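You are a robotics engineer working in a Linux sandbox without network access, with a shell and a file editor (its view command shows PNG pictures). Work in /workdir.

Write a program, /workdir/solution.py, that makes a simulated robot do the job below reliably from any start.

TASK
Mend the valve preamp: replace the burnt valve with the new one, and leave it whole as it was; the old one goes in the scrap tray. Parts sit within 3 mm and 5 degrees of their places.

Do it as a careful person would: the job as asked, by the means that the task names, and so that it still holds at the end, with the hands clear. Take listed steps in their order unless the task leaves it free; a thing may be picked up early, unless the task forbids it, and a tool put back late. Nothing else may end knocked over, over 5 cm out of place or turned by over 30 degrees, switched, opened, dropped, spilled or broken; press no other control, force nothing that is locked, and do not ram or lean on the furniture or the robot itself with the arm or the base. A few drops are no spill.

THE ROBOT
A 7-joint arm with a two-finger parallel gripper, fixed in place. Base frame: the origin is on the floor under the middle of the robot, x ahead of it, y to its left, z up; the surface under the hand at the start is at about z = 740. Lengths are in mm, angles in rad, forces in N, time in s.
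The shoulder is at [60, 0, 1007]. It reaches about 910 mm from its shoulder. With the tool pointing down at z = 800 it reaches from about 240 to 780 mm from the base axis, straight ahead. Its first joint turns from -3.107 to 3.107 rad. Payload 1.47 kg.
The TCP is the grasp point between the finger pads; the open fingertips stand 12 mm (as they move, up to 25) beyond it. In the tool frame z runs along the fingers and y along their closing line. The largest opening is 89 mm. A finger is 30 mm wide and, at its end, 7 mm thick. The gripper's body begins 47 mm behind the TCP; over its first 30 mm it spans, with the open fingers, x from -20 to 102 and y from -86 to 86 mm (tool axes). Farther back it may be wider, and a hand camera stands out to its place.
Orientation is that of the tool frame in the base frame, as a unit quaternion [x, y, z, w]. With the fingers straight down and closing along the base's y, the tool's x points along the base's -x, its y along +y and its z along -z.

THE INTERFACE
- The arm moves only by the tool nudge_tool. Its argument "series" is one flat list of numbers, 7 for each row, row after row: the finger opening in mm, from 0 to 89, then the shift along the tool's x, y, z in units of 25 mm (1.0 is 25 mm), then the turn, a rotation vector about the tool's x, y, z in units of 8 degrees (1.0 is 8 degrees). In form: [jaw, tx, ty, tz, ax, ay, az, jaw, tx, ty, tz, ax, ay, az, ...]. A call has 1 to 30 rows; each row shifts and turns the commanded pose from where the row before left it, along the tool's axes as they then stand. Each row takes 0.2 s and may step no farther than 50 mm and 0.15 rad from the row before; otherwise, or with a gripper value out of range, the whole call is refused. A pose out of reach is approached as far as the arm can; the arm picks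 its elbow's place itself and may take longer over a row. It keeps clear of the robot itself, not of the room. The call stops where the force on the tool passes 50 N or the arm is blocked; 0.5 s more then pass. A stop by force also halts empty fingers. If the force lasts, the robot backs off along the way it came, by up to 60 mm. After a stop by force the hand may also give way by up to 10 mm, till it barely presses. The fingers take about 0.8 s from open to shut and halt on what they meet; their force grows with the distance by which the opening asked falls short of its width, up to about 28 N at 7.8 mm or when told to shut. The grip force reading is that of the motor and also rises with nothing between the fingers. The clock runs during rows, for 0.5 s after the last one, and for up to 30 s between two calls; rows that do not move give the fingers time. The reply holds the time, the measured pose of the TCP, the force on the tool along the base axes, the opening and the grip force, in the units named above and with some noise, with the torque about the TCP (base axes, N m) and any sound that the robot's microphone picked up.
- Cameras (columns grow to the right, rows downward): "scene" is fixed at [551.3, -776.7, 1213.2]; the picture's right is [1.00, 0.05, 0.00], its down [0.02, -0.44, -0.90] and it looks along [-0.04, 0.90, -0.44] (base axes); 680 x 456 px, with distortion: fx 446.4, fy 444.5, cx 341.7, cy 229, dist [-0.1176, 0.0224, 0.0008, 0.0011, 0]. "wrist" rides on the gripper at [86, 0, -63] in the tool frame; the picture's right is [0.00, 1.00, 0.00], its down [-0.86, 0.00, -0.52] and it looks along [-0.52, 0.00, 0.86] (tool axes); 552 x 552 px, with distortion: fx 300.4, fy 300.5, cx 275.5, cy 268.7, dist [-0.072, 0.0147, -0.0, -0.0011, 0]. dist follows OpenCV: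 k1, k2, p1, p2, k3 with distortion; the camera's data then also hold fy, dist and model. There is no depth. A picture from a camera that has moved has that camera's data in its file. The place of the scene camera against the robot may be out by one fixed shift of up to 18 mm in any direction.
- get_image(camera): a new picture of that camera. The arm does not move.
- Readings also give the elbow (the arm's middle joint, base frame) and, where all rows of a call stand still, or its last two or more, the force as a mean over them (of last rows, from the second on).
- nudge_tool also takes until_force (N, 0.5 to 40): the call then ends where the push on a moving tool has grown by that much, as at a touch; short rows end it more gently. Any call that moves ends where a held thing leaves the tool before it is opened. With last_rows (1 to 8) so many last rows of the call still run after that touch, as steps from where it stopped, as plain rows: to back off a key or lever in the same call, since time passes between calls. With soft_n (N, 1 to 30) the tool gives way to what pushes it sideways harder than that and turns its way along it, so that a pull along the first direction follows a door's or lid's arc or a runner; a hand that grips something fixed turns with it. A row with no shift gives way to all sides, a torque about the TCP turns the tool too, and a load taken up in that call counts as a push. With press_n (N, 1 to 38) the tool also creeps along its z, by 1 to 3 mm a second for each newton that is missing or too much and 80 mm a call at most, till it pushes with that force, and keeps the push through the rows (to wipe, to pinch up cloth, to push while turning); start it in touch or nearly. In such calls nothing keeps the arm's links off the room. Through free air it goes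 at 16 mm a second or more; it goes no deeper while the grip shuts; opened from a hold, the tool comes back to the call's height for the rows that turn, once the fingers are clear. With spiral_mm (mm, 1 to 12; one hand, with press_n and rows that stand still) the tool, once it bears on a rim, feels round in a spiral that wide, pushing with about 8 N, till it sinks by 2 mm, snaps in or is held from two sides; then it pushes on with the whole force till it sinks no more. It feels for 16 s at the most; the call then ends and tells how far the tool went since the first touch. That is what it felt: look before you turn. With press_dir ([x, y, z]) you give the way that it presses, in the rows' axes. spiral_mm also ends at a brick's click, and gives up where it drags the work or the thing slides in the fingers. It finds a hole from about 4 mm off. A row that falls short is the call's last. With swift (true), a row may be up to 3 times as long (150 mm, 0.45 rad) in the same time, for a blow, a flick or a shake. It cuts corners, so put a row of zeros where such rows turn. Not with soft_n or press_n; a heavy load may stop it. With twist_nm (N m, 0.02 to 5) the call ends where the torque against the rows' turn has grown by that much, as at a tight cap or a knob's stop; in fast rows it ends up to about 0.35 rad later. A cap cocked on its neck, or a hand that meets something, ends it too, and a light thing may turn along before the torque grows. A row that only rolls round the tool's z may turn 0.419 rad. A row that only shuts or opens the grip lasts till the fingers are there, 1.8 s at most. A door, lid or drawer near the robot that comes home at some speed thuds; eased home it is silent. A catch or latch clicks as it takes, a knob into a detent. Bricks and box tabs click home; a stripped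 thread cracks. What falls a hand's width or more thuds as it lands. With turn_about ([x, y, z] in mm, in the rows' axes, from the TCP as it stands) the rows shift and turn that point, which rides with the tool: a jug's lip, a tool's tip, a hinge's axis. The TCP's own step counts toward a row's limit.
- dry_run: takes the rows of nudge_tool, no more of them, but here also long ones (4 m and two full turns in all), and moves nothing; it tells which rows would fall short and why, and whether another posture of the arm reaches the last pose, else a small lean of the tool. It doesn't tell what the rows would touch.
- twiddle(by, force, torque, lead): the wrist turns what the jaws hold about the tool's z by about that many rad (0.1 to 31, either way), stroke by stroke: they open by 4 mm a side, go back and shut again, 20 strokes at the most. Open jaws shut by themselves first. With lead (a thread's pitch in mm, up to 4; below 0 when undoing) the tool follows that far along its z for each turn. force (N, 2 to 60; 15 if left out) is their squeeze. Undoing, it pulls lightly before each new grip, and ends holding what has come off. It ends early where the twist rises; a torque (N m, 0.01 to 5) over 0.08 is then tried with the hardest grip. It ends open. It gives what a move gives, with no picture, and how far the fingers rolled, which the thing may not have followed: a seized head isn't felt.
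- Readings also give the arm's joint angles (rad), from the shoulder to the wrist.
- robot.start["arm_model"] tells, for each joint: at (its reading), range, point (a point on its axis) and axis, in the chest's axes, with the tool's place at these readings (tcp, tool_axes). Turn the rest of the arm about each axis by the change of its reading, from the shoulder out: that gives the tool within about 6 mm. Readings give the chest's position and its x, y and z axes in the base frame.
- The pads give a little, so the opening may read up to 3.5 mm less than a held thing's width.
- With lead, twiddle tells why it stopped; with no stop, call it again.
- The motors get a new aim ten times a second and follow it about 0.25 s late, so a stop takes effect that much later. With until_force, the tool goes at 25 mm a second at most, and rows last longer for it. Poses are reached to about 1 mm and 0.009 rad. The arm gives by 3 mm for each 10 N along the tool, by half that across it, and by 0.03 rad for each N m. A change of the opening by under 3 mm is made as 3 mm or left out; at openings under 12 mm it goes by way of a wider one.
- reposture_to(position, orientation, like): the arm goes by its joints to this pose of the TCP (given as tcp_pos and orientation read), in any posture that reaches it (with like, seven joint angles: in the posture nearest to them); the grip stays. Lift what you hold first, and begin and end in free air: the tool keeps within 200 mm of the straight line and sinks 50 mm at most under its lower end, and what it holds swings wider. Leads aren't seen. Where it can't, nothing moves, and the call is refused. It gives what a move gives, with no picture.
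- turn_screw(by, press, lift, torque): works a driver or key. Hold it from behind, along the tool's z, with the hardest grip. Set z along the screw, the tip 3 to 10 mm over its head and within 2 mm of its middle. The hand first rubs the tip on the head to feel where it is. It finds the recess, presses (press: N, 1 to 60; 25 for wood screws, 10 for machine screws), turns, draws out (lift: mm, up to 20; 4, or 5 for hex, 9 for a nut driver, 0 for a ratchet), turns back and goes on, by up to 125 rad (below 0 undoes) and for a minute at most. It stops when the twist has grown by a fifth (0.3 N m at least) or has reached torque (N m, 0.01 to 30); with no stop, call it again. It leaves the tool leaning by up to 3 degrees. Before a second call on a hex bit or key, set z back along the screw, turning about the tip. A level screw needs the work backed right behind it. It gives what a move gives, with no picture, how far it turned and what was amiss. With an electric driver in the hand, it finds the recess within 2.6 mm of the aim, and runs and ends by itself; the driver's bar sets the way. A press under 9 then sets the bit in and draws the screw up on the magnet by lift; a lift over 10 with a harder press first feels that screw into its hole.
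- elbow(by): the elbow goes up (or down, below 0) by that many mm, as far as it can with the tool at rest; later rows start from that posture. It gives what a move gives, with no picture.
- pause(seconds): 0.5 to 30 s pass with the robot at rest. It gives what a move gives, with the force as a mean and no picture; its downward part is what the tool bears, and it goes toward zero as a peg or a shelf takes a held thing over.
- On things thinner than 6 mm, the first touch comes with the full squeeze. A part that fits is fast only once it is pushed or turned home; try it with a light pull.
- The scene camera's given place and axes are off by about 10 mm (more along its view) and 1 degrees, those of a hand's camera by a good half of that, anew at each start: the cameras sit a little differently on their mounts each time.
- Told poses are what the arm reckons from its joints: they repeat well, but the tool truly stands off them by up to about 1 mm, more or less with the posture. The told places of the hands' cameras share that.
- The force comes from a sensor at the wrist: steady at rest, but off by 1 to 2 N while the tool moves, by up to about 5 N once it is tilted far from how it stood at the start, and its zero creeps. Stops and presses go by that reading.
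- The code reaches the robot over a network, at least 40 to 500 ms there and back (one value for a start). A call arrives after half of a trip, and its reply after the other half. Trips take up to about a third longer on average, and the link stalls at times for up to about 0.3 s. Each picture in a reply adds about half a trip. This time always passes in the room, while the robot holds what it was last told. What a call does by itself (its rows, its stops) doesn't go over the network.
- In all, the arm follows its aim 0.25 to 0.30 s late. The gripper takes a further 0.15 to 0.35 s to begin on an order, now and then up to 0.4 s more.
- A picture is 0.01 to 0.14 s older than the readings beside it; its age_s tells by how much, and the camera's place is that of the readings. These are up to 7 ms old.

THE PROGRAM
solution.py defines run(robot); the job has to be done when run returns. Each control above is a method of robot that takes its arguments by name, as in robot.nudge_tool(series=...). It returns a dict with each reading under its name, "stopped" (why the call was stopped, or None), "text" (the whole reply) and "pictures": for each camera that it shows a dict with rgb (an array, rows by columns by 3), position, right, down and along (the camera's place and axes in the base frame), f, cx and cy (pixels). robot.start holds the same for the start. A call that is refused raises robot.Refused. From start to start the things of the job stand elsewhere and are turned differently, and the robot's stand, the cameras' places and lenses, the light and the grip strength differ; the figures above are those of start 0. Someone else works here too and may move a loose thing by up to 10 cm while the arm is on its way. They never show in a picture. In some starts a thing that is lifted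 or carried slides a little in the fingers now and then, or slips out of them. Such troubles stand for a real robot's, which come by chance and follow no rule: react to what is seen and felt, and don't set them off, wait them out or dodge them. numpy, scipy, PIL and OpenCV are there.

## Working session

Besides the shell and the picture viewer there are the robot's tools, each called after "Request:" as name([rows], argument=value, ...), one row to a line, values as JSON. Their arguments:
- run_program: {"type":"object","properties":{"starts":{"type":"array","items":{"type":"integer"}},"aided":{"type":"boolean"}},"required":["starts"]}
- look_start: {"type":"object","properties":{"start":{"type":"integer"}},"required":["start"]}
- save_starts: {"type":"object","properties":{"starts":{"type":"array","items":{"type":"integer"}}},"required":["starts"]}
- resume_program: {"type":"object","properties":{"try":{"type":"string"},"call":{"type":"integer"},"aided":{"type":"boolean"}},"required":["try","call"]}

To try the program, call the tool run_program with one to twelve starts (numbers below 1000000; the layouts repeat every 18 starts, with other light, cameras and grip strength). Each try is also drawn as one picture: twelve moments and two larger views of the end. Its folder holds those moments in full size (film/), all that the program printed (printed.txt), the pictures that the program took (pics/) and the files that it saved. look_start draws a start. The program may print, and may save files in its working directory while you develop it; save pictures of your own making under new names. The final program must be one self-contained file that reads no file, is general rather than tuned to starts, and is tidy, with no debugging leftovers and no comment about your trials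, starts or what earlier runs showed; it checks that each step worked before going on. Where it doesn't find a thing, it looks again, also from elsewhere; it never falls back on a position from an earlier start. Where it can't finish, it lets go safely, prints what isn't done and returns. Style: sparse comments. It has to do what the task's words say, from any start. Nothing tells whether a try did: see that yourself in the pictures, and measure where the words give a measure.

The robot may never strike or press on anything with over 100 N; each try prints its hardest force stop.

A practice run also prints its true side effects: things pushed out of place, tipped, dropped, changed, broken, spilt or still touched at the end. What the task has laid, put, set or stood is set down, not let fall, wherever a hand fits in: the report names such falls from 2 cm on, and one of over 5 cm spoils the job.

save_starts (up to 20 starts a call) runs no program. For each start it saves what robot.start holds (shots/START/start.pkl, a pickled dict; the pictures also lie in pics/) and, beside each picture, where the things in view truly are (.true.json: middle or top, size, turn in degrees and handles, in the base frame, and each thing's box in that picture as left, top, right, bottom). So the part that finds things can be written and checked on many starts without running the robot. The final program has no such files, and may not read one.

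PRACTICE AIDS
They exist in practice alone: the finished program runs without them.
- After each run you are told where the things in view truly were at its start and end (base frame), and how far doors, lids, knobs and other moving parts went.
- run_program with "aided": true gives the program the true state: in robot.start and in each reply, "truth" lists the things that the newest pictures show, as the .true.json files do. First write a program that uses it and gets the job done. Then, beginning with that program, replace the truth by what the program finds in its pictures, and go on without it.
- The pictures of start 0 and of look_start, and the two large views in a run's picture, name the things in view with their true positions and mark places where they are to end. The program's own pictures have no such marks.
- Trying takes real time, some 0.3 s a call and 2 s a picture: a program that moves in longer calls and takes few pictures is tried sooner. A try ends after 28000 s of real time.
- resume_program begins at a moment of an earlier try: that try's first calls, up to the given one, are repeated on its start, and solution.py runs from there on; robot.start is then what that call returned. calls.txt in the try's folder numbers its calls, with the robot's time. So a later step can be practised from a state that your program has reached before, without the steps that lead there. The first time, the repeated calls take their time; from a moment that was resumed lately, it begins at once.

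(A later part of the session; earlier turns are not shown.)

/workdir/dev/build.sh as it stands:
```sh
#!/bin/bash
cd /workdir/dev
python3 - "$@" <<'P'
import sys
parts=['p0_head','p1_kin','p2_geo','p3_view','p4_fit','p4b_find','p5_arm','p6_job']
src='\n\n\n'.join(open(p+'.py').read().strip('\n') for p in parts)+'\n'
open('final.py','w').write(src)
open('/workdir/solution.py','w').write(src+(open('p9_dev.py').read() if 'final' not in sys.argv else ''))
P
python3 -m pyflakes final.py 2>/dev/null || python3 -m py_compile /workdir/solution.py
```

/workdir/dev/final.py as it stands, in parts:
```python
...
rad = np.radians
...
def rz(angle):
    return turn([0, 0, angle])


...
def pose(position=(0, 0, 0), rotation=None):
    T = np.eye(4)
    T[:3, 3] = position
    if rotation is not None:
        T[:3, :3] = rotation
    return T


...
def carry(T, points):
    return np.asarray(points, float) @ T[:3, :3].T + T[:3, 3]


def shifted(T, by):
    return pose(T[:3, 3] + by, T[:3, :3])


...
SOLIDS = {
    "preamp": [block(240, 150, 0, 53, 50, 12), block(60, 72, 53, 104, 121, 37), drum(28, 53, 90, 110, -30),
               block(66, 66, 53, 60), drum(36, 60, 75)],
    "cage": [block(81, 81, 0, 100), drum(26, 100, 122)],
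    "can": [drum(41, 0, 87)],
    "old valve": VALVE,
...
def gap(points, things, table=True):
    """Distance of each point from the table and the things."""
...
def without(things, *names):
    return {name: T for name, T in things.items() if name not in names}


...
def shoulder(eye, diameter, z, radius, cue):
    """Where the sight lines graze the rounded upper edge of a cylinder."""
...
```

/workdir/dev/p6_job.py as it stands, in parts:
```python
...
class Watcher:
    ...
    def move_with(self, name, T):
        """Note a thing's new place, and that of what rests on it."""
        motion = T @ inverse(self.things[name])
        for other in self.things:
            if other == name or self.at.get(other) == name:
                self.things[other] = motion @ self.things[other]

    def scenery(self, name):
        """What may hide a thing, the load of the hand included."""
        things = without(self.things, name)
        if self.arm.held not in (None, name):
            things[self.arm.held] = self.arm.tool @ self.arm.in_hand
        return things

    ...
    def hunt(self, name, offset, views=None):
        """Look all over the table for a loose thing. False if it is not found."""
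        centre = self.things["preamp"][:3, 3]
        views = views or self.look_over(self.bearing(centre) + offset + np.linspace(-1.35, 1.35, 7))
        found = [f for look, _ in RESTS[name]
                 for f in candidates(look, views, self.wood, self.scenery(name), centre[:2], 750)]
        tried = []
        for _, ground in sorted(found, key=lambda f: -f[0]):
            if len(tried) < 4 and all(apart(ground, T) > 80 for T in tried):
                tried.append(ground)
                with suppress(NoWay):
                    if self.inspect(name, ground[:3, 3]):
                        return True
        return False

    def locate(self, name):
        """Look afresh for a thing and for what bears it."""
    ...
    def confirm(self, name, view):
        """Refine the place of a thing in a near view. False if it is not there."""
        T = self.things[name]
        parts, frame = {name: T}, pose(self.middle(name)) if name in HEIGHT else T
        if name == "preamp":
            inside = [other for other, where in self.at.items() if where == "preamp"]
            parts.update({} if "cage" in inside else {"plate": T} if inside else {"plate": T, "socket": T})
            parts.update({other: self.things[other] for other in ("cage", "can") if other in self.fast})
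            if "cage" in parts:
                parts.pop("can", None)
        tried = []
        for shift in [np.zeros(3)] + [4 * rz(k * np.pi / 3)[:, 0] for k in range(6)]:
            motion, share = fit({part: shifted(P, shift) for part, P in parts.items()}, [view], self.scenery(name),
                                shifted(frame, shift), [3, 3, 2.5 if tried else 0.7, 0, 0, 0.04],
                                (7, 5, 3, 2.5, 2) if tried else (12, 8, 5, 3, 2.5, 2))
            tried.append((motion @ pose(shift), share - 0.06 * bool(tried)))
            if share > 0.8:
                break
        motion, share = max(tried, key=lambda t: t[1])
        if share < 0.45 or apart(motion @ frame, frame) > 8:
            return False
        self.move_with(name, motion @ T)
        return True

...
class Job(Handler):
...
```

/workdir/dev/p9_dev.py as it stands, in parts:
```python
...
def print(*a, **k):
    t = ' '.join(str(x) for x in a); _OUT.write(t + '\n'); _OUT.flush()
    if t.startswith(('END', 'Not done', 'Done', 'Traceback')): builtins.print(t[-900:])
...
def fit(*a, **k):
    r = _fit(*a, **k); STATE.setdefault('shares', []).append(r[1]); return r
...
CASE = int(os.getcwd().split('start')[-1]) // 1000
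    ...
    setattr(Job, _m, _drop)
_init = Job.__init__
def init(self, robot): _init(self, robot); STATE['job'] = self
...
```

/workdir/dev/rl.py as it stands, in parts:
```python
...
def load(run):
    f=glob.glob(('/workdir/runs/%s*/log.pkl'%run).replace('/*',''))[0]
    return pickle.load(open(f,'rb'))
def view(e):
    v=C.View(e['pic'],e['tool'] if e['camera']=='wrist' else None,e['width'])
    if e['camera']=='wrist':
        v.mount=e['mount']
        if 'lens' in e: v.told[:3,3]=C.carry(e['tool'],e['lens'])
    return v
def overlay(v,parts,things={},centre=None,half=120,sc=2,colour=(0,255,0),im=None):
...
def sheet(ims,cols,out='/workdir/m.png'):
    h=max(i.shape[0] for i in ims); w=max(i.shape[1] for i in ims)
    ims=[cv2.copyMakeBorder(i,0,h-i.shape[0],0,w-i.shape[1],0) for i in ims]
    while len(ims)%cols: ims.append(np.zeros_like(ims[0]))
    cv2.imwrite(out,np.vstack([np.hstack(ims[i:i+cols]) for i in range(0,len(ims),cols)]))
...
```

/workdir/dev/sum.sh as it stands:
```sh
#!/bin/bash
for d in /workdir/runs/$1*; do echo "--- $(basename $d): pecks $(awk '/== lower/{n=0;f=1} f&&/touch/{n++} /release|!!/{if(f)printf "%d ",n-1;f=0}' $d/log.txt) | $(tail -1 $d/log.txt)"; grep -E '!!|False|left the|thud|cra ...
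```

```bash
cd /workdir; dev/sum.sh 025 150 14; for d in runs/025*; do echo -n "$(basename $d) snaps $(grep -c "heard.*snap" $d/log.txt); "; done; echo; grep -v picture runs/025_start123/log.txt | cut -c1-170 | sed -n '60,175p'
```

```text
--- 025_start117: pecks 2 0 0 0 1 0 0  | END t=456 calls 287 pics 42 cpu 62
--- 025_start118: pecks 1 0 0 0 1 0 0  | END t=484 calls 300 pics 40 cpu 50
--- 025_start119: pecks 0 1 0 0 0 1 1 0 0  | END t=613 calls 356 pics 46 cpu 58
--- 025_start120: pecks 0 1 0 0 0 1 1 0 0  | END t=488 calls 348 pics 45 cpu 51
--- 025_start121: pecks 0 1 0 0 0 1 0 0  | END t=476 calls 316 pics 41 cpu 58
--- 025_start122: pecks 0 4 0 0 0 1 0 0  | END t=538 calls 338 pics 42 cpu 58
--- 025_start123: pecks 0 1 0 0 0 1 1 1 1 3 0  | END t=668 calls 474 pics 61 cpu 56
--- 025_start124: pecks 0 1 0 0 0 1 0 0  | END t=502 calls 340 pics 42 cpu 58
--- 025_start125: pecks 1 0 0 0 1 2 0 0  | END t=555 calls 360 pics 43 cpu 57
025_start117 snaps 3; 025_start118 snaps 3; 025_start119 snaps 3; 025_start120 snaps 3; 025_start121 snaps 3; 025_start122 snaps 3; 025_start123 snaps 3; 025_start124 snaps 3; 025_start125 snaps 3; 
   confirm(preamp) True share 0.87 moved [ 0.6  0.7 -0.3] -0.0 [0.0s]
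      [168] nudge_tool [137.2 612.7 880.4] F [-0.4 -0.2 -0.9] w 28.1 heard pop | 
   plan(old valve,tray) tilt 45 spin -165 target [356.  416.6 760.4] yaw -125.1 tilt 91.7 [0.1s]
   follow() best 0.88 (first 0.88) moved [0.2 0.5 0.5] rot [ 0. -0.  0.] middle [379.4 404.6 803.9] | truth [379.0, 404.0, 805.0] yaw -126.0 tilt 92 [0.0s]
   confirm(tray) True share 0.84 moved [ 2.3  0.5 -0.5] -0.0 [0.0s]
== lower() t=260 call 175
      [187] nudge_tool [403.3 392.  775.1] F [0.1 0.8 1.7] w 28.1 heard None | stopped in row 8: touch; the commanded pose now li
   confirm(old valve) True share 0.87 moved [ 2.5  1.  -0.2] -1.1 [0.0s]
   release(tray) old valve [360.8 418.1 759.8] yaw -126.2 tilt 91.7 [0.0s]
== find_stripe(new valve) t=277 call 191
   confirm(holder) True share 1.00 moved [-0.2 -0.2 -0. ] 0.2 [0.0s]
   confirm(new valve) True share 0.91 moved [ 0.2  0.4 -0.3] 0.0 [0.0s]
   stripe 7.1 contrast 0.01
   confirm(holder) True share 1.00 moved [ 0.3  0.1 -0. ] 0.0 [0.0s]
   confirm(new valve) True share 0.93 moved [-0.6  0.2 -0.1] 0.0 [0.0s]
   stripe -3.9 contrast -0.00
   plan(new valve,holder) tilt 36 spin -45 target [261.2 795.4 761.8] yaw -15.0 tilt 0.0 [0.2s]
== pick(new valve) t=291 call 200
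   confirm(holder) True share 1.00 moved [-0.1 -0.1  0.2] -0.0 [0.0s]
   plan(new valve,holder) tilt 36 spin -45 target [261.2 795.3 761.9] yaw -15.0 tilt 0.0 [0.0s]
   follow() best 0.85 (first 0.85) moved [-0.7 -0.   0.4] rot [-0.  0.  0.] middle [260.5 795.  829.9] | truth [261.0, 794.0, 831.0] yaw -128.0 tilt 0 [0.0s]
   confirm(holder) True share 1.00 moved [ 0.   0.2 -0.2] 0.0 [0.0s]
== lower() t=310 call 216
      [218] nudge_tool [254.9 778.5 825.2] F [-0.1 -0.4  1. ] w 28.1 heard None | stopped in row 13: touch; the commanded pose now l
   follow() best 0.88 (first 0.83) moved [ 0.1 -0.1 -0.2] rot [ 0.  0. -0.] middle [260.8 794.2 806.8] | truth [261.0, 794.0, 807.0] yaw -128.0 tilt 0 [0.7s]
   gauge() best 0.88 (first 0.83) moved [ 0.1 -0.1  0.1] rot [ 0.  0. -0.] middle [260.8 794.2 806.8] | truth [261.0, 794.0, 807.0] yaw -128.0 tilt 0 [0.7s]
      [227] nudge_tool [267.8 785.7 811.7] F [ 0.2 -0.2  1. ] w 28.1 heard None | stopped in row 13: touch; the commanded pose now l
   confirm(new valve) True share 0.91 moved [ 0.9 -0.4 -0.7] -0.0 [0.0s]
   release(holder) new valve [262.1 795.1 761. ] yaw -15.0 tilt 0.0 [0.1s]
== find_stripe(new valve) t=329 call 231
   confirm(holder) True share 1.00 moved [-0.2  0.   0.2] -0.1 [0.0s]
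   confirm(new valve) True share 0.88 moved [-0.2  0.5 -0. ] 0.0 [0.0s]
   stripe -41.5 contrast -0.00
   confirm(holder) True share 1.00 moved [ 0.4 -0.4 -0.1] 0.1 [0.0s]
   confirm(new valve) True share 0.91 moved [-0.1  0.2 -0.3] 0.0 [0.0s]
   stripe -36.1 contrast -0.00
   confirm(holder) True share 1.00 moved [-0.1  0.1  0.1] -0.0 [0.0s]
   confirm(new valve) True share 0.93 moved [ 0.9 -0.2  0.1] -0.0 [0.0s]
   stripe -23.9 contrast 0.02
   plan(new valve,holder) tilt 36 spin -75 target [261.3 795.3 761.9] yaw 15.0 tilt 0.0 [0.2s]
== pick(new valve) t=342 call 241
   confirm(holder) True share 1.00 moved [-0.1 -0.1  0.1] -0.1 [0.0s]
   plan(new valve,holder) tilt 36 spin -75 target [261.2 795.2 762. ] yaw 15.0 tilt 0.0 [0.0s]
   follow() best 0.88 (first 0.82) moved [-0.3  0.3  0.3] rot [-0.  0.  0.] middle [261.2 794.9 829.3] | truth [262.0, 794.0, 830.0] yaw -98.0 tilt 0 [0.7s]
   confirm(holder) True share 1.00 moved [ 0.3  0.2 -0.4] -0.0 [0.0s]
== lower() t=366 call 256
      [258] nudge_tool [254.6 777.5 825.3] F [-0.2  0.1  0.5] w 28.4 heard None | stopped in row 13: touch; the commanded pose now l
   follow() best 0.90 (first 0.79) moved [-0.3  0.8 -0.6] rot [-1.3 -0.4  0. ] middle [261.1 796.2 806.1] | truth [262.0, 795.0, 807.0] yaw -98.0 tilt 0 [0.7s]
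   gauge() best 0.90 (first 0.79) moved [-0.3  0.8 -0. ] rot [-1.3 -0.4  0. ] middle [261.1 796.2 806.1] | truth [262.0, 795.0, 807.0] yaw -98.0 tilt 0 [0.8s]
      [268] nudge_tool [268.8 783.1 812.3] F [-0.3 -0.3  1. ] w 28.4 heard None | stopped in row 13: touch; the commanded pose now l
   confirm(new valve) True share 0.91 moved [ 0.8 -1.7 -0.4] -0.0 [0.0s]
   release(holder) new valve [262.3 793.7 761.2] yaw 14.9 tilt 0.0 [0.1s]
== find_stripe(new valve) t=385 call 272
   confirm(holder) True share 1.00 moved [ 0.4 -0.8  0.1] 0.2 [0.0s]
   confirm(new valve) True share 0.93 moved [-0.4  1.  -0.1] 0.0 [0.0s]
   stripe -73.4 contrast -0.00
   confirm(holder) True share 1.00 moved [-0.1 -0.2 -0. ] -0.1 [0.0s]
   confirm(new valve) True share 0.93 moved [ 0.3  0.1 -0.1] -0.0 [0.0s]
   stripe -109.5 contrast 0.25
   plan(new valve,holder) tilt 36 spin -105 target [261.8 794.4 761.7] yaw 45.0 tilt 0.0 [0.2s]
== pick(new valve) t=398 call 280
   confirm(holder) True share 1.00 moved [-0.2 -0.4  0.2] -0.0 [0.0s]
   plan(new valve,holder) tilt 36 spin -105 target [261.6 794.  761.9] yaw 45.0 tilt 0.0 [0.0s]
   follow() best 0.89 (first 0.82) moved [0.5 0.9 0. ] rot [ 0.1 -0.  -0. ] middle [261.5 794.4 829.5] | truth [262.0, 794.0, 830.0] yaw -67.0 tilt 0 [0.7s]
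   confirm(holder) True share 1.00 moved [ 0.6  0.3 -0.3] -0.0 [0.0s]
== lower() t=420 call 295
      [297] nudge_tool [255.1 776.6 825.5] F [-0.3  0.1  0.7] w 28.4 heard None | stopped in row 13: touch; the commanded pose now l
   follow() best 0.85 (first 0.82) moved [-0.2 -0.1 -0.1] rot [-0.  0.  0.] middle [261.6 794.  806.6] | truth [262.0, 794.0, 807.0] yaw -67.0 tilt 0 [0.0s]
   gauge() best 0.85 (first 0.82) moved [-0.2 -0.1  0. ] rot [-0.  0.  0.] middle [261.6 794.  806.6] | truth [262.0, 794.0, 807.0] yaw -67.0 tilt 0 [0.1s]
      [305] nudge_tool [268.4 783.6 811.9] F [-0.3  0.   1. ] w 28.4 heard None | stopped in row 13: touch; the commanded pose now l
   confirm(new valve) True share 0.91 moved [ 0.5 -0.4 -0.3] -0.0 [0.0s]
   release(holder) new valve [262.7 793.9 761.3] yaw 45.0 tilt 0.1 [0.0s]
== find_stripe(new valve) t=438 call 309
   confirm(holder) True share 1.00 moved [0.  0.1 0. ] 0.0 [0.0s]
   confirm(new valve) True share 0.92 moved [ 0.1  0.  -0.2] -0.0 [0.0s]
   stripe -94.4 contrast -0.00
   confirm(holder) True share 1.00 moved [-0.3 -0.1  0. ] 0.0 [0.0s]
   confirm(new valve) True share 0.93 moved [ 0.5  0.2 -0.1] -0.0 [0.0s]
   stripe -111.1 contrast 1.39
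== put_in(new valve) t=450 call 317
   plan(new valve,preamp) tilt 36 spin -15 target [152.1 604.8 814.6] yaw -42.6 tilt 0.0 [0.1s]
== pick(new valve) t=450 call 317
   confirm(holder) True share 1.00 moved [ 0.1 -0.   0.2] -0.0 [0.0s]
   plan(new valve,preamp) tilt 36 spin -15 target [152.1 604.8 814.6] yaw -42.6 tilt 0.0 [0.0s]
   follow() best 0.87 (first 0.87) moved [-0.9  0.1  0.4] rot [-0. -0.  0.] middle [151.5 605.3 882.4] | truth [152.0, 605.0, 883.0] yaw -44.0 tilt 0 [0.0s]
   confirm(preamp) True share 0.74 moved [-1.1 -0.5 -0.2] -0.0 [0.3s]
== lower() t=475 call 332
      [334] nudge_tool [144.8 586.5 878.8] F [-0.4  0.1  1. ] w 28.4 heard None | stopped in row 12: touch; the commanded pose now l
   follow() best 0.89 (first 0.89) moved [-0.9 -0.   0.3] rot [-0. -0.  0.] middle [150.1 604.6 859.4] | truth [151.0, 604.0, 860.0] yaw -43.0 tilt 0 [0.0s]
   gauge() best 0.89 (first 0.89) moved [ 0.  -0.1 -0.2] rot [-0.  0.  0.] middle [150.1 604.6 859.4] | truth [151.0, 604.0, 860.0] yaw -43.0 tilt 0 [0.1s]
      [344] nudge_tool [158.  594.4 866.5] F [-0.6 -0.3  1.4] w 28.4 heard None | stopped in row 14: touch; the commanded pose now l
   confirm(new valve) True share 0.83 moved [ 0.2 -0.2  0.6] 0.0 [0.0s]
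   release(preamp) new valve [151.1 604.  815. ] yaw -42.6 tilt 0.0 [0.0s]
== find_stripe(new valve) t=493 call 348
   confirm(preamp) True share 0.83 moved [ 0.8 -0.6  0.2] 0.3 [0.2s]
   confirm(new valve) True share 0.88 moved [-0.   0.9  0.2] -0.0 [0.0s]
   stripe -0.7 contrast 1.34
== push_home(new valve) t=501 call 352
      [357] nudge_tool [151.8 604.2 905.9] F [ 0.  -0.2  0.8] w 0.0 heard None | stopped in row 7: touch; the commanded pose now li
      [358] nudge_tool [152.4 607.2 904.8] F [0.4 0.  0.9] w 0.0 heard snap | stopped in row 19: touch; the commanded pose now l
== put_in(can) t=516 call 360
   plan(can,preamp) tilt -0 spin 0 target [151.7 603.6 799.6] yaw -42.3 tilt 0.0 [0.7s]
== pick(can) t=516 call 360
   confirm(can) True share 0.55 moved [-0.4 -0.  -0. ] 0.0 [0.1s]
   plan(can,preamp) tilt -0 spin -0 target [151.7 603.6 799.6] yaw -42.3 tilt 0.0 [0.0s]
   follow() best 0.82 (first 0.82) moved [ 0.2 -0.2 -0.3] rot [-0.  -0.1 -0. ] middle [151.7 603.4 950.7] | truth [152.0, 604.0, 951.0] yaw -43.0 tilt 0 [0.6s]
   confirm(preamp) True share 0.93 moved [0.4 0.2 0.1] -0.5 [0.0s]
== lower() t=540 call 376
      [396] nudge_tool [152.4 604.5 890. ] F [-0.2 -0.3  0.3] w 40.9 heard None | stopped in row 8: touch; the commanded pose now li
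   follow() best 0.60 (first 0.60) moved [-0.4  0.   0.2] rot [0.  0.2 0. ] middle [152.6 604.  861.5] | truth [153.0, 604.0, 862.0] yaw -43.0 tilt 0 [0.7s]
      [405] nudge_tool [153.5 604.6 890.1] F [-0.5 -0.1  0.5] w 40.9 heard None | stopped in row 7: touch; the commanded pose now li
      [409] nudge_tool [152.6 605.7 890.1] F [0.  0.2 0.3] w 40.9 heard None | stopped in row 6: touch; the commanded pose now li
      [416] nudge_tool [151.2 605.8 876.6] F [-0.1 -0.7  0.8] w 40.9 heard None | stopped in row 14: touch; the commanded pose now l
   confirm(can) True share 0.65 moved [-1.6  0.9  0.2] -0.0 [0.1s]
   release(preamp) can [150.5 604.7 799.9] yaw -42.8 tilt 0.0 [0.1s]
== push_home(can) t=588 call 420
```

View /workdir/runs/025_start123/film.png

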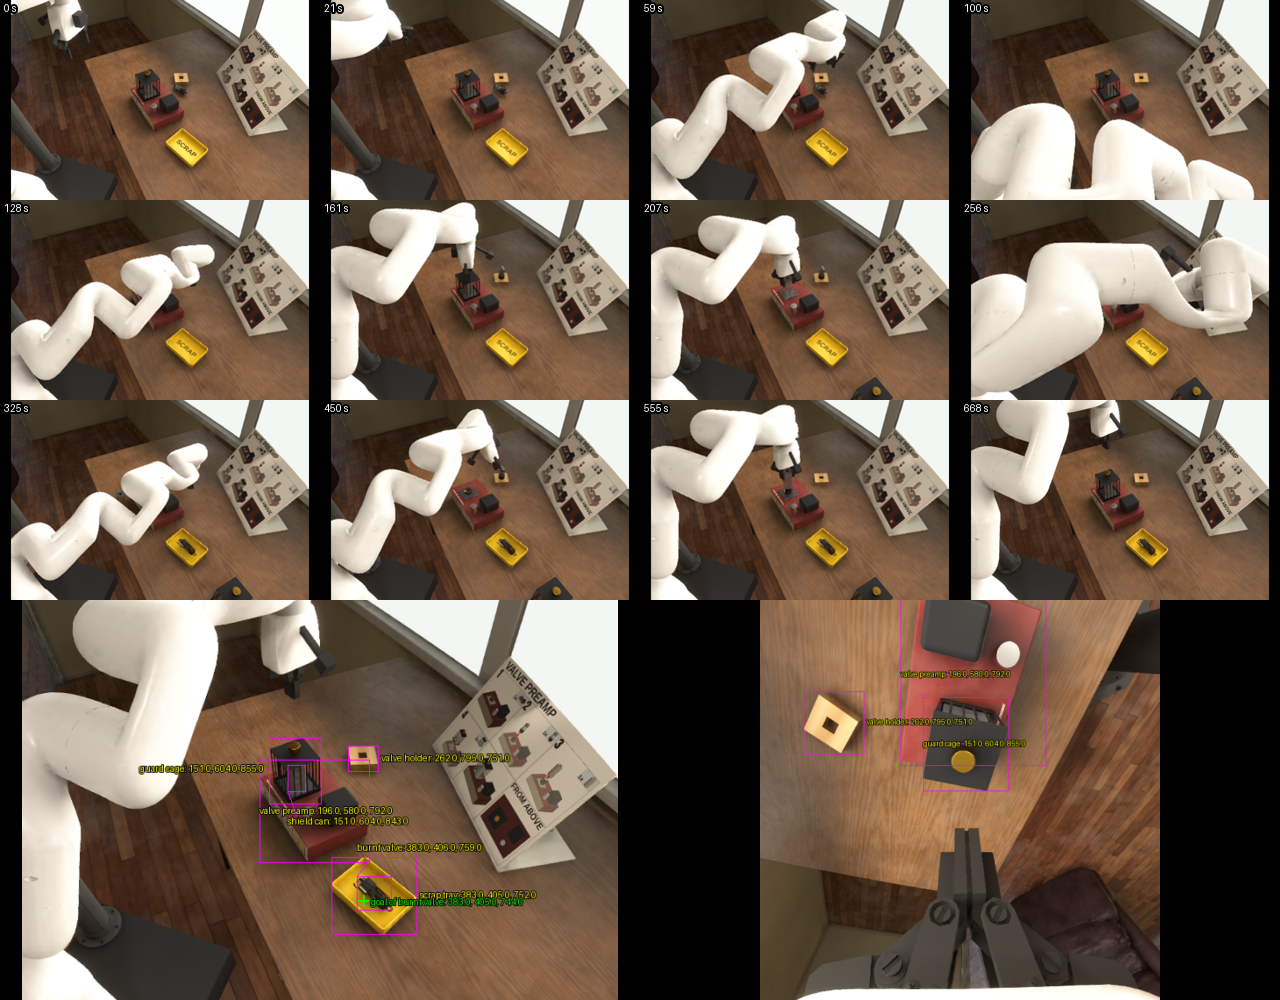

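```bash
cd /workdir; grep -v picture runs/024_start116/log.txt | cut -c1-190 | awk '/park\(can\)/{f=1} /scrap\(/{f=0} /put_in\(can\)/{f=1} /put_in\(cage\)/{f=0} f'; for r in 024_start113 024_start110 025_start124; do echo $r;  grep -v picture runs/$r/log.txt | cut -c1-190 | awk '/put_in\(can\)/{f=1} /push_home\(can\)/{f=0} f' | grep -E "follow|nudge|confirm"; done
```

```text
== park(can) t=172 call 96
   plan(can,table) tilt -0 spin 0 target [ 448. -180.  740.] yaw -71.7 tilt 0.0 [8.3s]
== pick(can) t=172 call 96
   confirm(preamp) True share 0.99 moved [ 0.2  0.3 -0.1] -0.1 [0.1s]
      [106] nudge_tool [ 410.4 -424.   891.5] F [ 0.1  0.  -0.3] w 40.9 heard pop | 
   plan(can,table) tilt 0 spin -0 target [ 448. -180.  740.] yaw -71.7 tilt 0.0 [0.1s]
   follow() best 1.00 (first 1.00) moved [-0.2 -0.1  0.1] rot [-0.   0.1  0. ] middle [ 448.4 -180.   827.8] | truth [449.0, -180.0, 828.0] yaw -72.0 tilt 0 [0.0s]
== lower() t=203 call 111
      [117] nudge_tool [ 448.4 -180.6  815.4] F [0.1 0.2 0.5] w 40.9 heard None | stopped in row 7: touch; the commanded pose now li
   confirm(can) True share 0.93 moved [ 0.3 -0.7 -0.1] 0.0 [0.0s]
   release(table) can [ 448.3 -180.7  739.9] yaw -71.7 tilt 0.0 [0.0s]
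== put_in(can) t=354 call 210
   plan(can,preamp) tilt -0 spin 0 target [ 409.5 -424.   800.4] yaw -71.7 tilt 0.0 [0.9s]
== pick(can) t=354 call 210
   confirm(can) True share 0.95 moved [ 0.2 -0.1 -0.2] -0.0 [0.0s]
   plan(can,preamp) tilt -0 spin 0 target [ 409.5 -424.   800.4] yaw -71.7 tilt 0.0 [0.0s]
   follow() best 0.99 (first 0.11) moved [-0.8 -0.1 -7.9] rot [0.1 0.1 0. ] middle [ 409.8 -423.1  944.7] | truth [410.0, -423.0, 945.0] yaw -82.0 tilt 0 [0.8s]
   confirm(preamp) True share 0.81 moved [ 0.7  2.2 -2.5] -0.3 [0.1s]
== lower() t=376 call 224
      [246] nudge_tool [ 410.  -422.1  898.3] F [ 0.1 -0.5  1. ] w 40.2 heard None | stopped in row 6: touch; the commanded pose now li
   follow() best 0.99 (first 0.99) moved [-0.   0.1 -0. ] rot [ 0.   0.1 -0. ] middle [ 409.9 -421.3  861.6] | truth [410.0, -421.0, 862.0] yaw -82.0 tilt 0 [0.0s]
      [253] nudge_tool [ 412.1 -422.6  898. ] F [ 0.2 -0.7  1. ] w 40.2 heard None | stopped in row 6: touch; the commanded pose now li
      [256] nudge_tool [ 411.3 -421.5  898.1] F [ 0.4 -1.1  1.1] w 40.2 heard None | stopped in row 6: touch; the commanded pose now li
      [261] nudge_tool [ 410.4 -421.7  898.2] F [ 0.4 -3.5  0.1] w 40.2 heard None | stopped in row 6: touch; the commanded pose now li
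   follow() best 1.00 (first 1.00) moved [ 0.2  0.2 -0.1] rot [ 0.  -0.1 -0. ] middle [ 409.9 -421.1  861. ] | truth [410.0, -421.0, 862.0] yaw -83.0 tilt 1 [0.0s]
      [270] nudge_tool [ 409.  -422.6  898.2] F [ 0.4 -1.8  1.1] w 39.9 heard None | stopped in row 6: touch; the commanded pose now li
      [277] nudge_tool [ 409.9 -424.6  898. ] F [0.7 0.  0.8] w 39.9 heard None | stopped in row 6: touch; the commanded pose now li
      [284] nudge_tool [ 411.1 -424.2  884.7] F [ 0.2 -0.7  1.1] w 39.9 heard None | stopped in row 13: touch; the commanded pose now l
   confirm(can) True share 0.86 moved [-0.2 -0.9  0.4] -0.0 [0.0s]
   release(preamp) can [ 410.  -422.7  798.4] yaw -72.0 tilt 0.0 [0.0s]
== push_home(can) t=452 call 288
      [295] nudge_tool [ 410.9 -421.8  912.8] F [ 0.5 -0.5  1.3] w 20.3 heard None | stopped in row 5: touch; the commanded pose now li
      [296] nudge_tool [ 411.3 -422.1  911.5] F [-0.4  0.1  2. ] w 19.9 heard snap | stopped in row 17: touch; the commanded pose now l
024_start113
   confirm(can) True share 0.86 moved [-0.1  0.1 -0.1] 0.0 [0.0s]
   follow() best 0.78 (first 0.76) moved [-0.1 -0.  -0.3] rot [ 0.   0.1 -0. ] middle [194.6 613.4 951.3] | truth [195.0, 613.0, 951.0] yaw -41.0 tilt 0 [0.6s]
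   confirm(preamp) True share 0.92 moved [-0.9  0.6  3.8] -0.1 [0.1s]
      [265] nudge_tool [193.8 614.7 890. ] F [-0.1 -0.4  1.1] w 40.7 heard None | stopped in row 9: touch; the commanded pose now li
   follow() best 0.70 (first 0.70) moved [-0.2  0.  -0.1] rot [-0.  0. -0.] middle [193.8 614.5 861.7] | truth [194.0, 614.0, 862.0] yaw -41.0 tilt 0 [0.7s]
      [274] nudge_tool [195.2 614.  890.3] F [-0.2 -0.4  0.9] w 40.7 heard None | stopped in row 6: touch; the commanded pose now li
      [281] nudge_tool [194.8 615.1 890.2] F [0.1 0.1 0.7] w 40.7 heard None | stopped in row 6: touch; the commanded pose now li
      [288] nudge_tool [193.5 615.6 890.2] F [-0.4 -0.4  0.9] w 40.7 heard None | stopped in row 7: touch; the commanded pose now li
   follow() best 0.69 (first 0.69) moved [ 0.1 -0.2 -0.1] rot [ 0. -0. -0.] middle [193.2 615.5 861.6] | truth [194.0, 615.0, 862.0] yaw -42.0 tilt 0 [0.6s]
      [297] nudge_tool [191.6 614.4 890.2] F [-0.3 -0.2  1.1] w 40.7 heard None | stopped in row 6: touch; the commanded pose now li
      [302] nudge_tool [193.6 613.7 876.5] F [-0.2 -0.5  1.1] w 40.7 heard None | stopped in row 12: touch; the commanded pose now l
   confirm(can) True share 0.86 moved [ 0.4 -1.  -0.5] 0.0 [0.0s]
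024_start110
   confirm(can) True share 0.95 moved [ 0.1  0.2 -0.2] -0.0 [0.0s]
   follow() best 0.75 (first 0.21) moved [ -0.4  -0.2 -19. ] rot [-0.1  0.3 -0. ] middle [449.  127.1 932.7] | truth [450.0, 127.0, 933.0] yaw -118.0 tilt 1 [0.8s]
   confirm(preamp) True share 0.94 moved [ 0.2 -0.3  0.1] -0.3 [0.0s]
      [269] nudge_tool [450.2 126.9 909.5] F [-0.3  0.3  0.1] w 40.1 heard None | stopped in row 6: touch; the commanded pose now li
   follow() best 0.76 (first 0.76) moved [-0.  0.  0.] rot [ 0. -0.  0.] middle [449.7 126.9 862. ] | truth [451.0, 127.0, 862.0] yaw -118.0 tilt 1 [0.7s]
      [278] nudge_tool [451.4 126.1 909.4] F [-0.1  0.5  1. ] w 40.1 heard None | stopped in row 6: touch; the commanded pose now li
      [281] nudge_tool [450.6 128.3 909.6] F [0.1 0.4 0.7] w 40.1 heard None | stopped in row 6: touch; the commanded pose now li
      [288] nudge_tool [449.9 127.9 895.8] F [-0.3  0.   1.3] w 40.1 heard None | stopped in row 13: touch; the commanded pose now l
   confirm(can) True share 0.93 moved [0.1 0.5 0.3] -0.0 [0.0s]
025_start124
   confirm(can) True share 0.68 moved [ 0.2  0.1 -0. ] 0.0 [0.1s]
   follow() best 0.88 (first 0.88) moved [-0.3 -0.3 -0.1] rot [ 0. -0. -0.] middle [520.8 216.  949.9] | truth [521.0, 216.0, 950.0] yaw -79.0 tilt 0 [0.0s]
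   confirm(preamp) True share 0.93 moved [0.1 1.3 0.5] -0.5 [0.0s]
      [279] nudge_tool [521.1 217.2 876.4] F [-0.6  0.1  0.7] w 40.8 heard None | stopped in row 13: touch; the commanded pose now l
   confirm(can) True share 0.92 moved [-0.7  1.3  0.5] -0.0 [0.0s]
```

```bash
cd /workdir; cat > dev/pk.py <<'E'
import sys,glob,re
for f in sorted(sum([glob.glob('/workdir/runs/%s*/log.txt'%r) for r in sys.argv[1:]],[])):
    t=open(f).read(); out=[]
    for m in re.finditer(r'== put_in\((can|cage|new valve)\)(.*?)release\(preamp\)',t,re.S):
        b=m.group(2)
        if '!!' in b: b=b[b.rindex('!!'):]
        c=re.findall(r'confirm\(preamp\) \w+ share (\S+) moved \[(.*?)\]',b.split('== lower')[0])
        if not c or '== lower' not in b: continue
        n=b.split('== lower')[1].count('touch')-1-(m.group(1)=='new valve')
        out.append('%s %s [%s] %d'%(m.group(1)[:3],c[-1][0],' '.join(c[-1][1].split()),n))
    print(f.split('/')[-2][4:].ljust(11),' | '.join(o.ljust(30) for o in out))
E
python3 dev/pk.py 022 023 024 025
```

```text
start1001   new 0.93 [-0.9 -0.3 0.4] 0     | can 1.00 [0.4 -0. 0.1] 0       | cag 0.88 [0.2 0. -0.] 0       
start2002   new 0.80 [-0.8 -0.2 -0.] 0     | can 0.81 [-0.1 -0.7 0.] 0      | cag 0.87 [0.2 0.1 0.2] 0      
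start3003   new 0.78 [-0.6 0.5 0.3] 0      | new 0.91 [0.4 -0.2 0.] 0       | can 0.92 [0.2 0.3 0.2] 4      
start36     new 0.93 [-0.1 -0.1 0.5] 0     | can 0.97 [-0.3 -0.1 -0.] 1     | cag 0.75 [1.3 -0.6 0.1] 0     
start38     new 0.90 [-0.8 1.9 -0.1] 0     | can 0.95 [0.6 -1. -0.] 3       | cag 0.82 [0.5 0.7 -0.1] 0     
start4004   new 0.90 [-0.6 -0.6 -0.5] 0    | new 0.96 [0.2 0.1 -0.1] 0      | can 0.76 [-0.1 -0.6 -0.3] 3    | cag 0.82 [0.4 0.1 -0.1] 0     
start5005   new 0.81 [0. -0.4 -0.5] 0      | new 0.91 [-0.1 -0.2 -0.2] 0    | can 0.86 [-0.2 -0.5 -0.3] 0    | cag 0.64 [0.4 0.3 -0.] 0      
start6006   
start7007   
start8008   new 0.83 [-0.6 0.1 0.1] 0      | can 0.90 [0.9 -0.1 0.1] 0      | cag 0.78 [-0.6 -0. 0.] 0      
start10010  new 0.89 [0.5 0.4 0.3] 0       | new 0.88 [-0.7 0.3 -0.] 0      | can 0.97 [0. -1.1 0.1] 2       | cag 0.81 [0.5 0.1 0.] 0       
start11011  new 0.90 [0.9 -0.3 -0.4] 0     | can 0.83 [0.7 -1.3 -0.] 0      | cag 0.80 [-0.1 0.5 0.] 0      
start12012  new 0.87 [0.6 -1.1 -0.] 2      | new 0.84 [-0. -0.2 0.1] 0      | can 0.90 [2. -1.7 -0.4] 4      | cag 0.82 [-0.6 0. -0.2] 0     
start3003   new 0.87 [-1.4 0.1 0.7] 0      | can 0.93 [0.9 0.5 0.1] 0       | cag 0.86 [-0.7 0. -0.] 0      
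start6006   new 0.97 [-0.1 0.4 0.5] 0      | can 0.98 [0.8 -0.1 0.1] 3      | cag 0.77 [-0.2 -0.1 -0.] 0    
start7007   new 0.83 [0.2 -0.3 -0.2] 0    
start9009   new 0.92 [-1. -3.3 -0.2] 0     | can 0.86 [1.2 -0.4 0.2] 0      | cag 0.86 [1.3 -0.3 -0.6] 0    
start108    new 0.96 [1.4 0.7 0.] 0        | can 0.95 [0.7 -0. -0.1] 0      | cag 0.71 [-0.2 0.4 -0.] 0     
start109    new 0.89 [0.4 0.1 -0.6] 0      | can 0.88 [0.5 -0.5 -0.3] 1     | cag 0.73 [-1. 0.2 0.1] 0      
start110    new 0.86 [-0.8 -0.3 0.1] 0     | can 0.94 [0.2 -0.3 0.1] 3      | cag 0.84 [0. 0.3 0.2] 0       
start111    new 0.92 [-0.6 1. 0.2] 0       | can 0.90 [-0.1 0. -0.2] 0      | cag 0.79 [-0.1 0.3 -0.1] 0    
start112    new 0.84 [1.5 2. -0.1] 0       | can 0.87 [0.4 0.6 -0.2] 0      | cag 0.87 [-0.4 0.1 -0.2] 0    
start113    new 0.82 [0. 0.5 0.2] 0        | can 0.92 [-0.9 0.6 3.8] 5      | cag 0.87 [0.3 0.2 -1.6] 0     
start114    new 0.87 [0. -0.1 0.1] 0       | can 0.91 [0.4 -0.6 -0.2] 0     | cag 0.80 [-0.2 0.1 0.] 0      
start115    new 0.81 [-1.2 1.6 0.4] 0      | can 0.95 [0.5 -0.5 -0.1] 0     | cag 0.84 [-0.3 -1.1 -0.] 0    
start116    new 0.90 [-0.5 -0.2 -1.1] 0    | can 0.81 [0.7 2.2 -2.5] 6      | cag 0.84 [0.3 -1.8 0.] 0      
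start117    new 0.94 [0.7 -0.1 0.4] 0      | can 0.91 [0.8 0.2 0.2] 0       | cag 0.77 [0. -0.1 0.] 0       
start118    new 0.90 [0.4 -0.3 0.1] 0      | can 0.84 [-0.4 -0.3 0.2] 0     | cag 0.87 [0.7 0.9 0.2] 0      
start119    new 0.96 [0. -0.4 -0.] 0       | new 0.97 [-1.8 3. 3.1] 0       | can 0.95 [-1.4 0.1 0.2] 0      | cag 0.81 [0. 0.4 0.3] 0       
start120    new 0.83 [-0.4 0.9 0.3] 0      | new 0.88 [-0. -0.2 -0.2] 0     | can 0.95 [0.6 0.1 0.3] 0       | cag 0.83 [-0.2 -1.2 -1.6] 0   
start121    new 0.97 [4.5 -1.6 -0.3] 0     | can 0.88 [-0.5 -0.2 -0.2] 0    | cag 0.80 [0.8 1. -0.2] 0      
start122    new 0.89 [0.1 0.2 0.2] 0       | can 0.85 [-0.2 -0.5 0.1] 0     | cag 0.81 [0.7 0.4 0.] 0       
start123    new 0.74 [-1.1 -0.5 -0.2] 0    | can 0.93 [0.4 0.2 0.1] 3       | cag 0.79 [0.2 0.2 0.1] 0      
start124    new 0.98 [-0.8 0.5 0.6] 0      | can 0.93 [0.1 1.3 0.5] 0       | cag 0.81 [-0.2 0.2 0.3] 0     
start125    new 0.94 [0.4 0.3 0.3] 0       | can 0.85 [-0.2 -2.2 -0.1] 2    | cag 0.85 [0.3 0.9 -1.7] 0      | cag 0.83 [0.1 0.1 0.3] 0      
```

```bash
cd /workdir; rm -f m.png; cat > dev/t39.py <<'E'
from rl import *
ims=[]
for run in ('024_start116/','024_start113/','024_start110/'):
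    L=load(run)
    i=[i for i,e in enumerate(L) if e['held']=='can' and 'hover' in e['stack'] and 'put_in' in e['stack']][0]
    e=L[i]; v=view(e); P=e['things']['preamp']
    th={**e['things'],'can':e['tool']@e['in_hand']}
    ims.append(overlay(v,{'preamp':P,'plate':P},th,sc=1))
for run in ('024_start116/','024_start113/','024_start110/'):
    L=load(run)
    i=[i for i,e in enumerate(L) if e['at']['can']=='table' and 'pick' in e['stack'] and 'put_in' in e['stack'] and 'can' in e['things']][1]
    e=L[i]; v=view(e)
    ims.append(overlay(v,{},centre=C.carry(e['things']['can'],60*C.UP),half=138,sc=2))
sheet(ims,3)
E
cd dev; python3 t39.py
```

```text
(no output)
```

View /workdir/m.png

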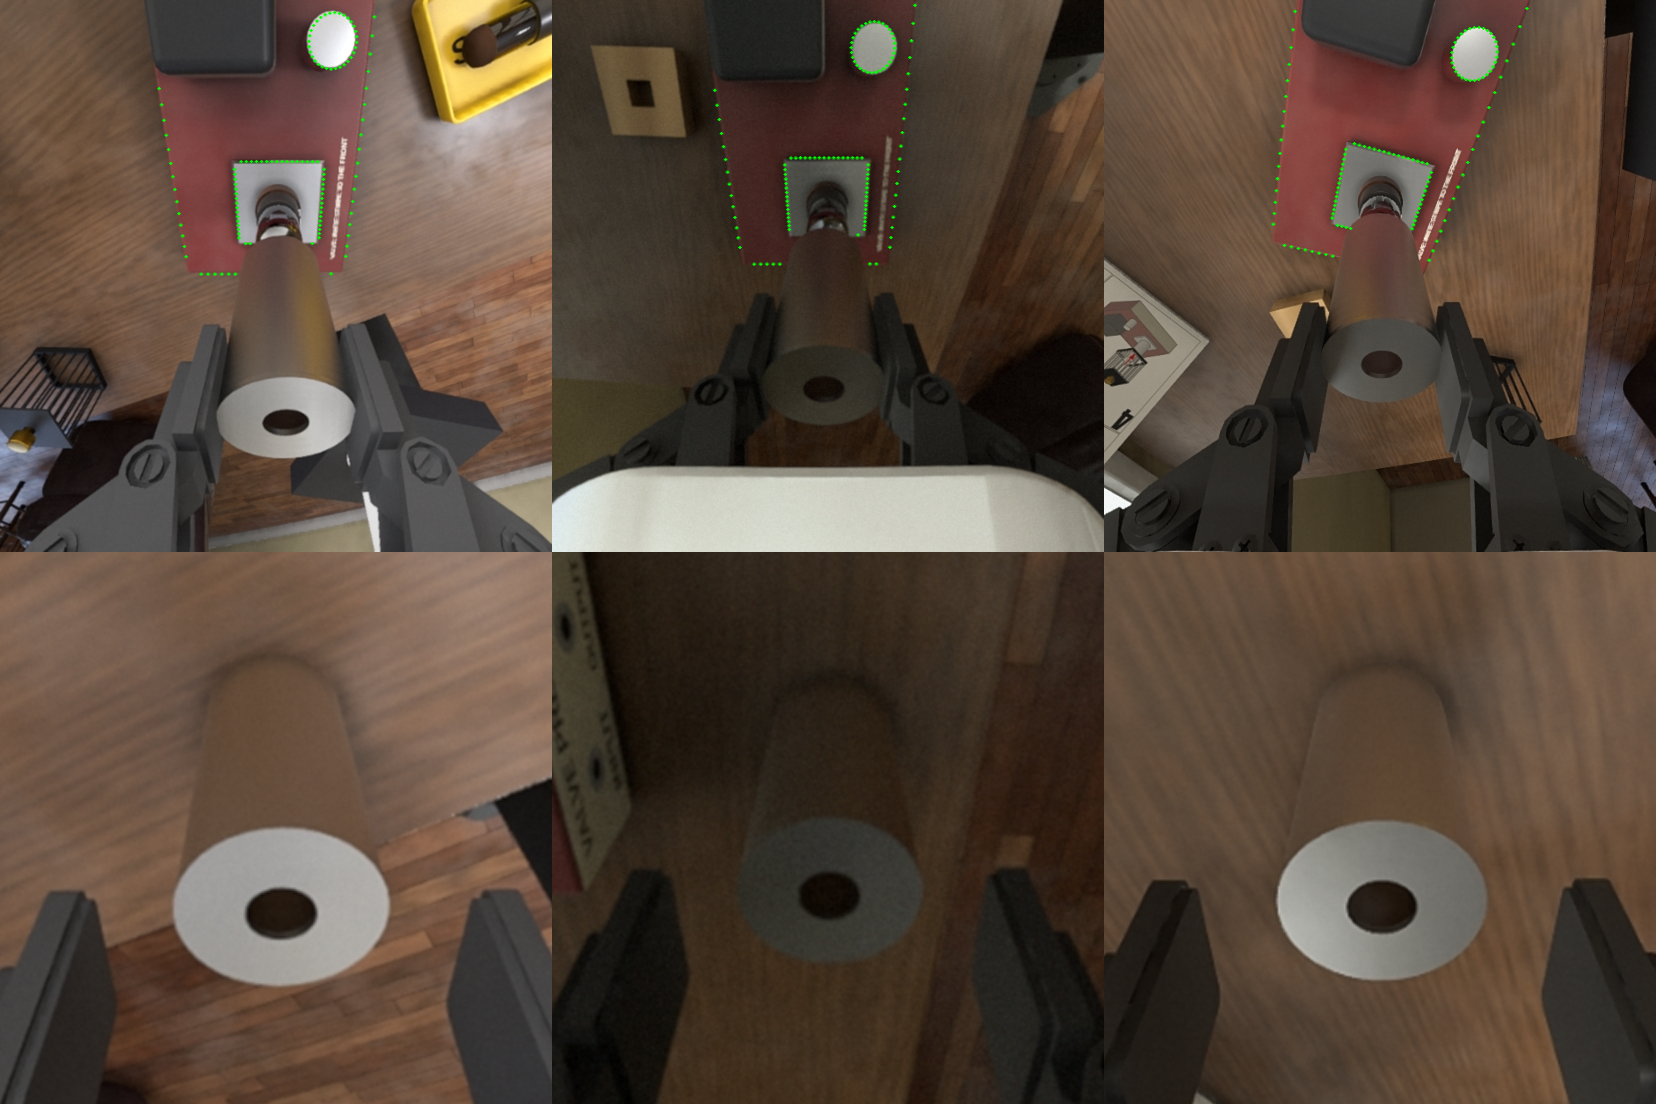

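```bash
cd /workdir/dev; python3 - <<'E'
s=open('p6_job.py').read()
old=s[s.index("        tried = []\n        for shift in"):s.index("        motion, share = max(tried")]
new='''        tried = []
        for shift in [np.zeros(3)] + [4 * rz(k * np.pi / 3)[:, 0] for k in range(6)]:
            slack = [3, 3, 2.5 if tried and tried[0][1] < 0.55 else 0.7, 0, 0, 0.04]
            reaches = (7, 5, 3, 2.5, 2) if tried else (12, 8, 5, 3, 2.5, 2)
            motion, share = fit({part: shifted(P, shift) for part, P in parts.items()}, [view], self.scenery(name),
                                shifted(frame, shift), slack, reaches)
            tried.append((motion @ pose(shift), share - 0.06 * bool(tried)))
            if share > 0.8:
                break
'''
s=s.replace(old,new)
open('p6_job.py','w').write(s)
s=open('p9_dev.py').read()
s=s.replace("_init = Job.__init__",'''SHIFTS = {13: [('put_in','can','can','spin'), ('put_in','cage','cage','spin')],
          14: [('stand_up','new valve','new valve',80), ('scrap','old valve','tray',90), ('find_stripe','new valve','holder',70), ('put_in','can','can',60)],
          15: [('stand_up','new valve','holder',90), ('put_in','new valve','holder',25), ('put_in','can','can',18), ('put_in','cage','cage',15)],
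          16: [('park','cage','preamp',60), ('put_in','new valve','preamp',50), ('put_in','cage','preamp',20)],
          17: [('stand_up','new valve','new valve',14), ('scrap','old valve','tray',20), ('put_in','new valve','holder',95), ('put_in','can','can',98)]}
def _shift(m, n, what, by):
    f = getattr(Job, m); done = []
    def g(self, name):
        if name == n and not done:
            done.append(1); T = self.things[what]; print('INJECT shift', what, by)
            if by == 'spin': self.things[what] = T @ pose(rotation=rz(rad(77 if what == 'can' else 90)))
            else:
                rng = np.random.default_rng(int(os.getcwd().split('start')[-1]))
                others = without(self.things, what, *(o for o, w in self.at.items() if w == what))
                skin = np.vstack([s.skin(20) for s in SOLIDS[what]])
                for k in range(200):
                    U = shifted(T, by * rz(rng.uniform(0, 6.3))[:, 0]) @ pose()
                    r = lambda X: np.linalg.norm(X[:2, 3] - self.arm.kin.shoulder[:2])
                    if gap(carry(U, skin), others, table=False).min() > 45 - k / 4 and 380 < r(U) < max(r(T) + 5, 620): break
                self.move_with(what, pose(U[:3, 3], rz(rng.uniform(-0.15, 0.15)) @ U[:3, :3]))
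        return f(self, name)
    setattr(Job, m, g)
for _s in SHIFTS.get(CASE, []): _shift(*_s)
_init = Job.__init__''')
open('p9_dev.py','w').write(s)
E
./build.sh
```

```text
(no output)
```

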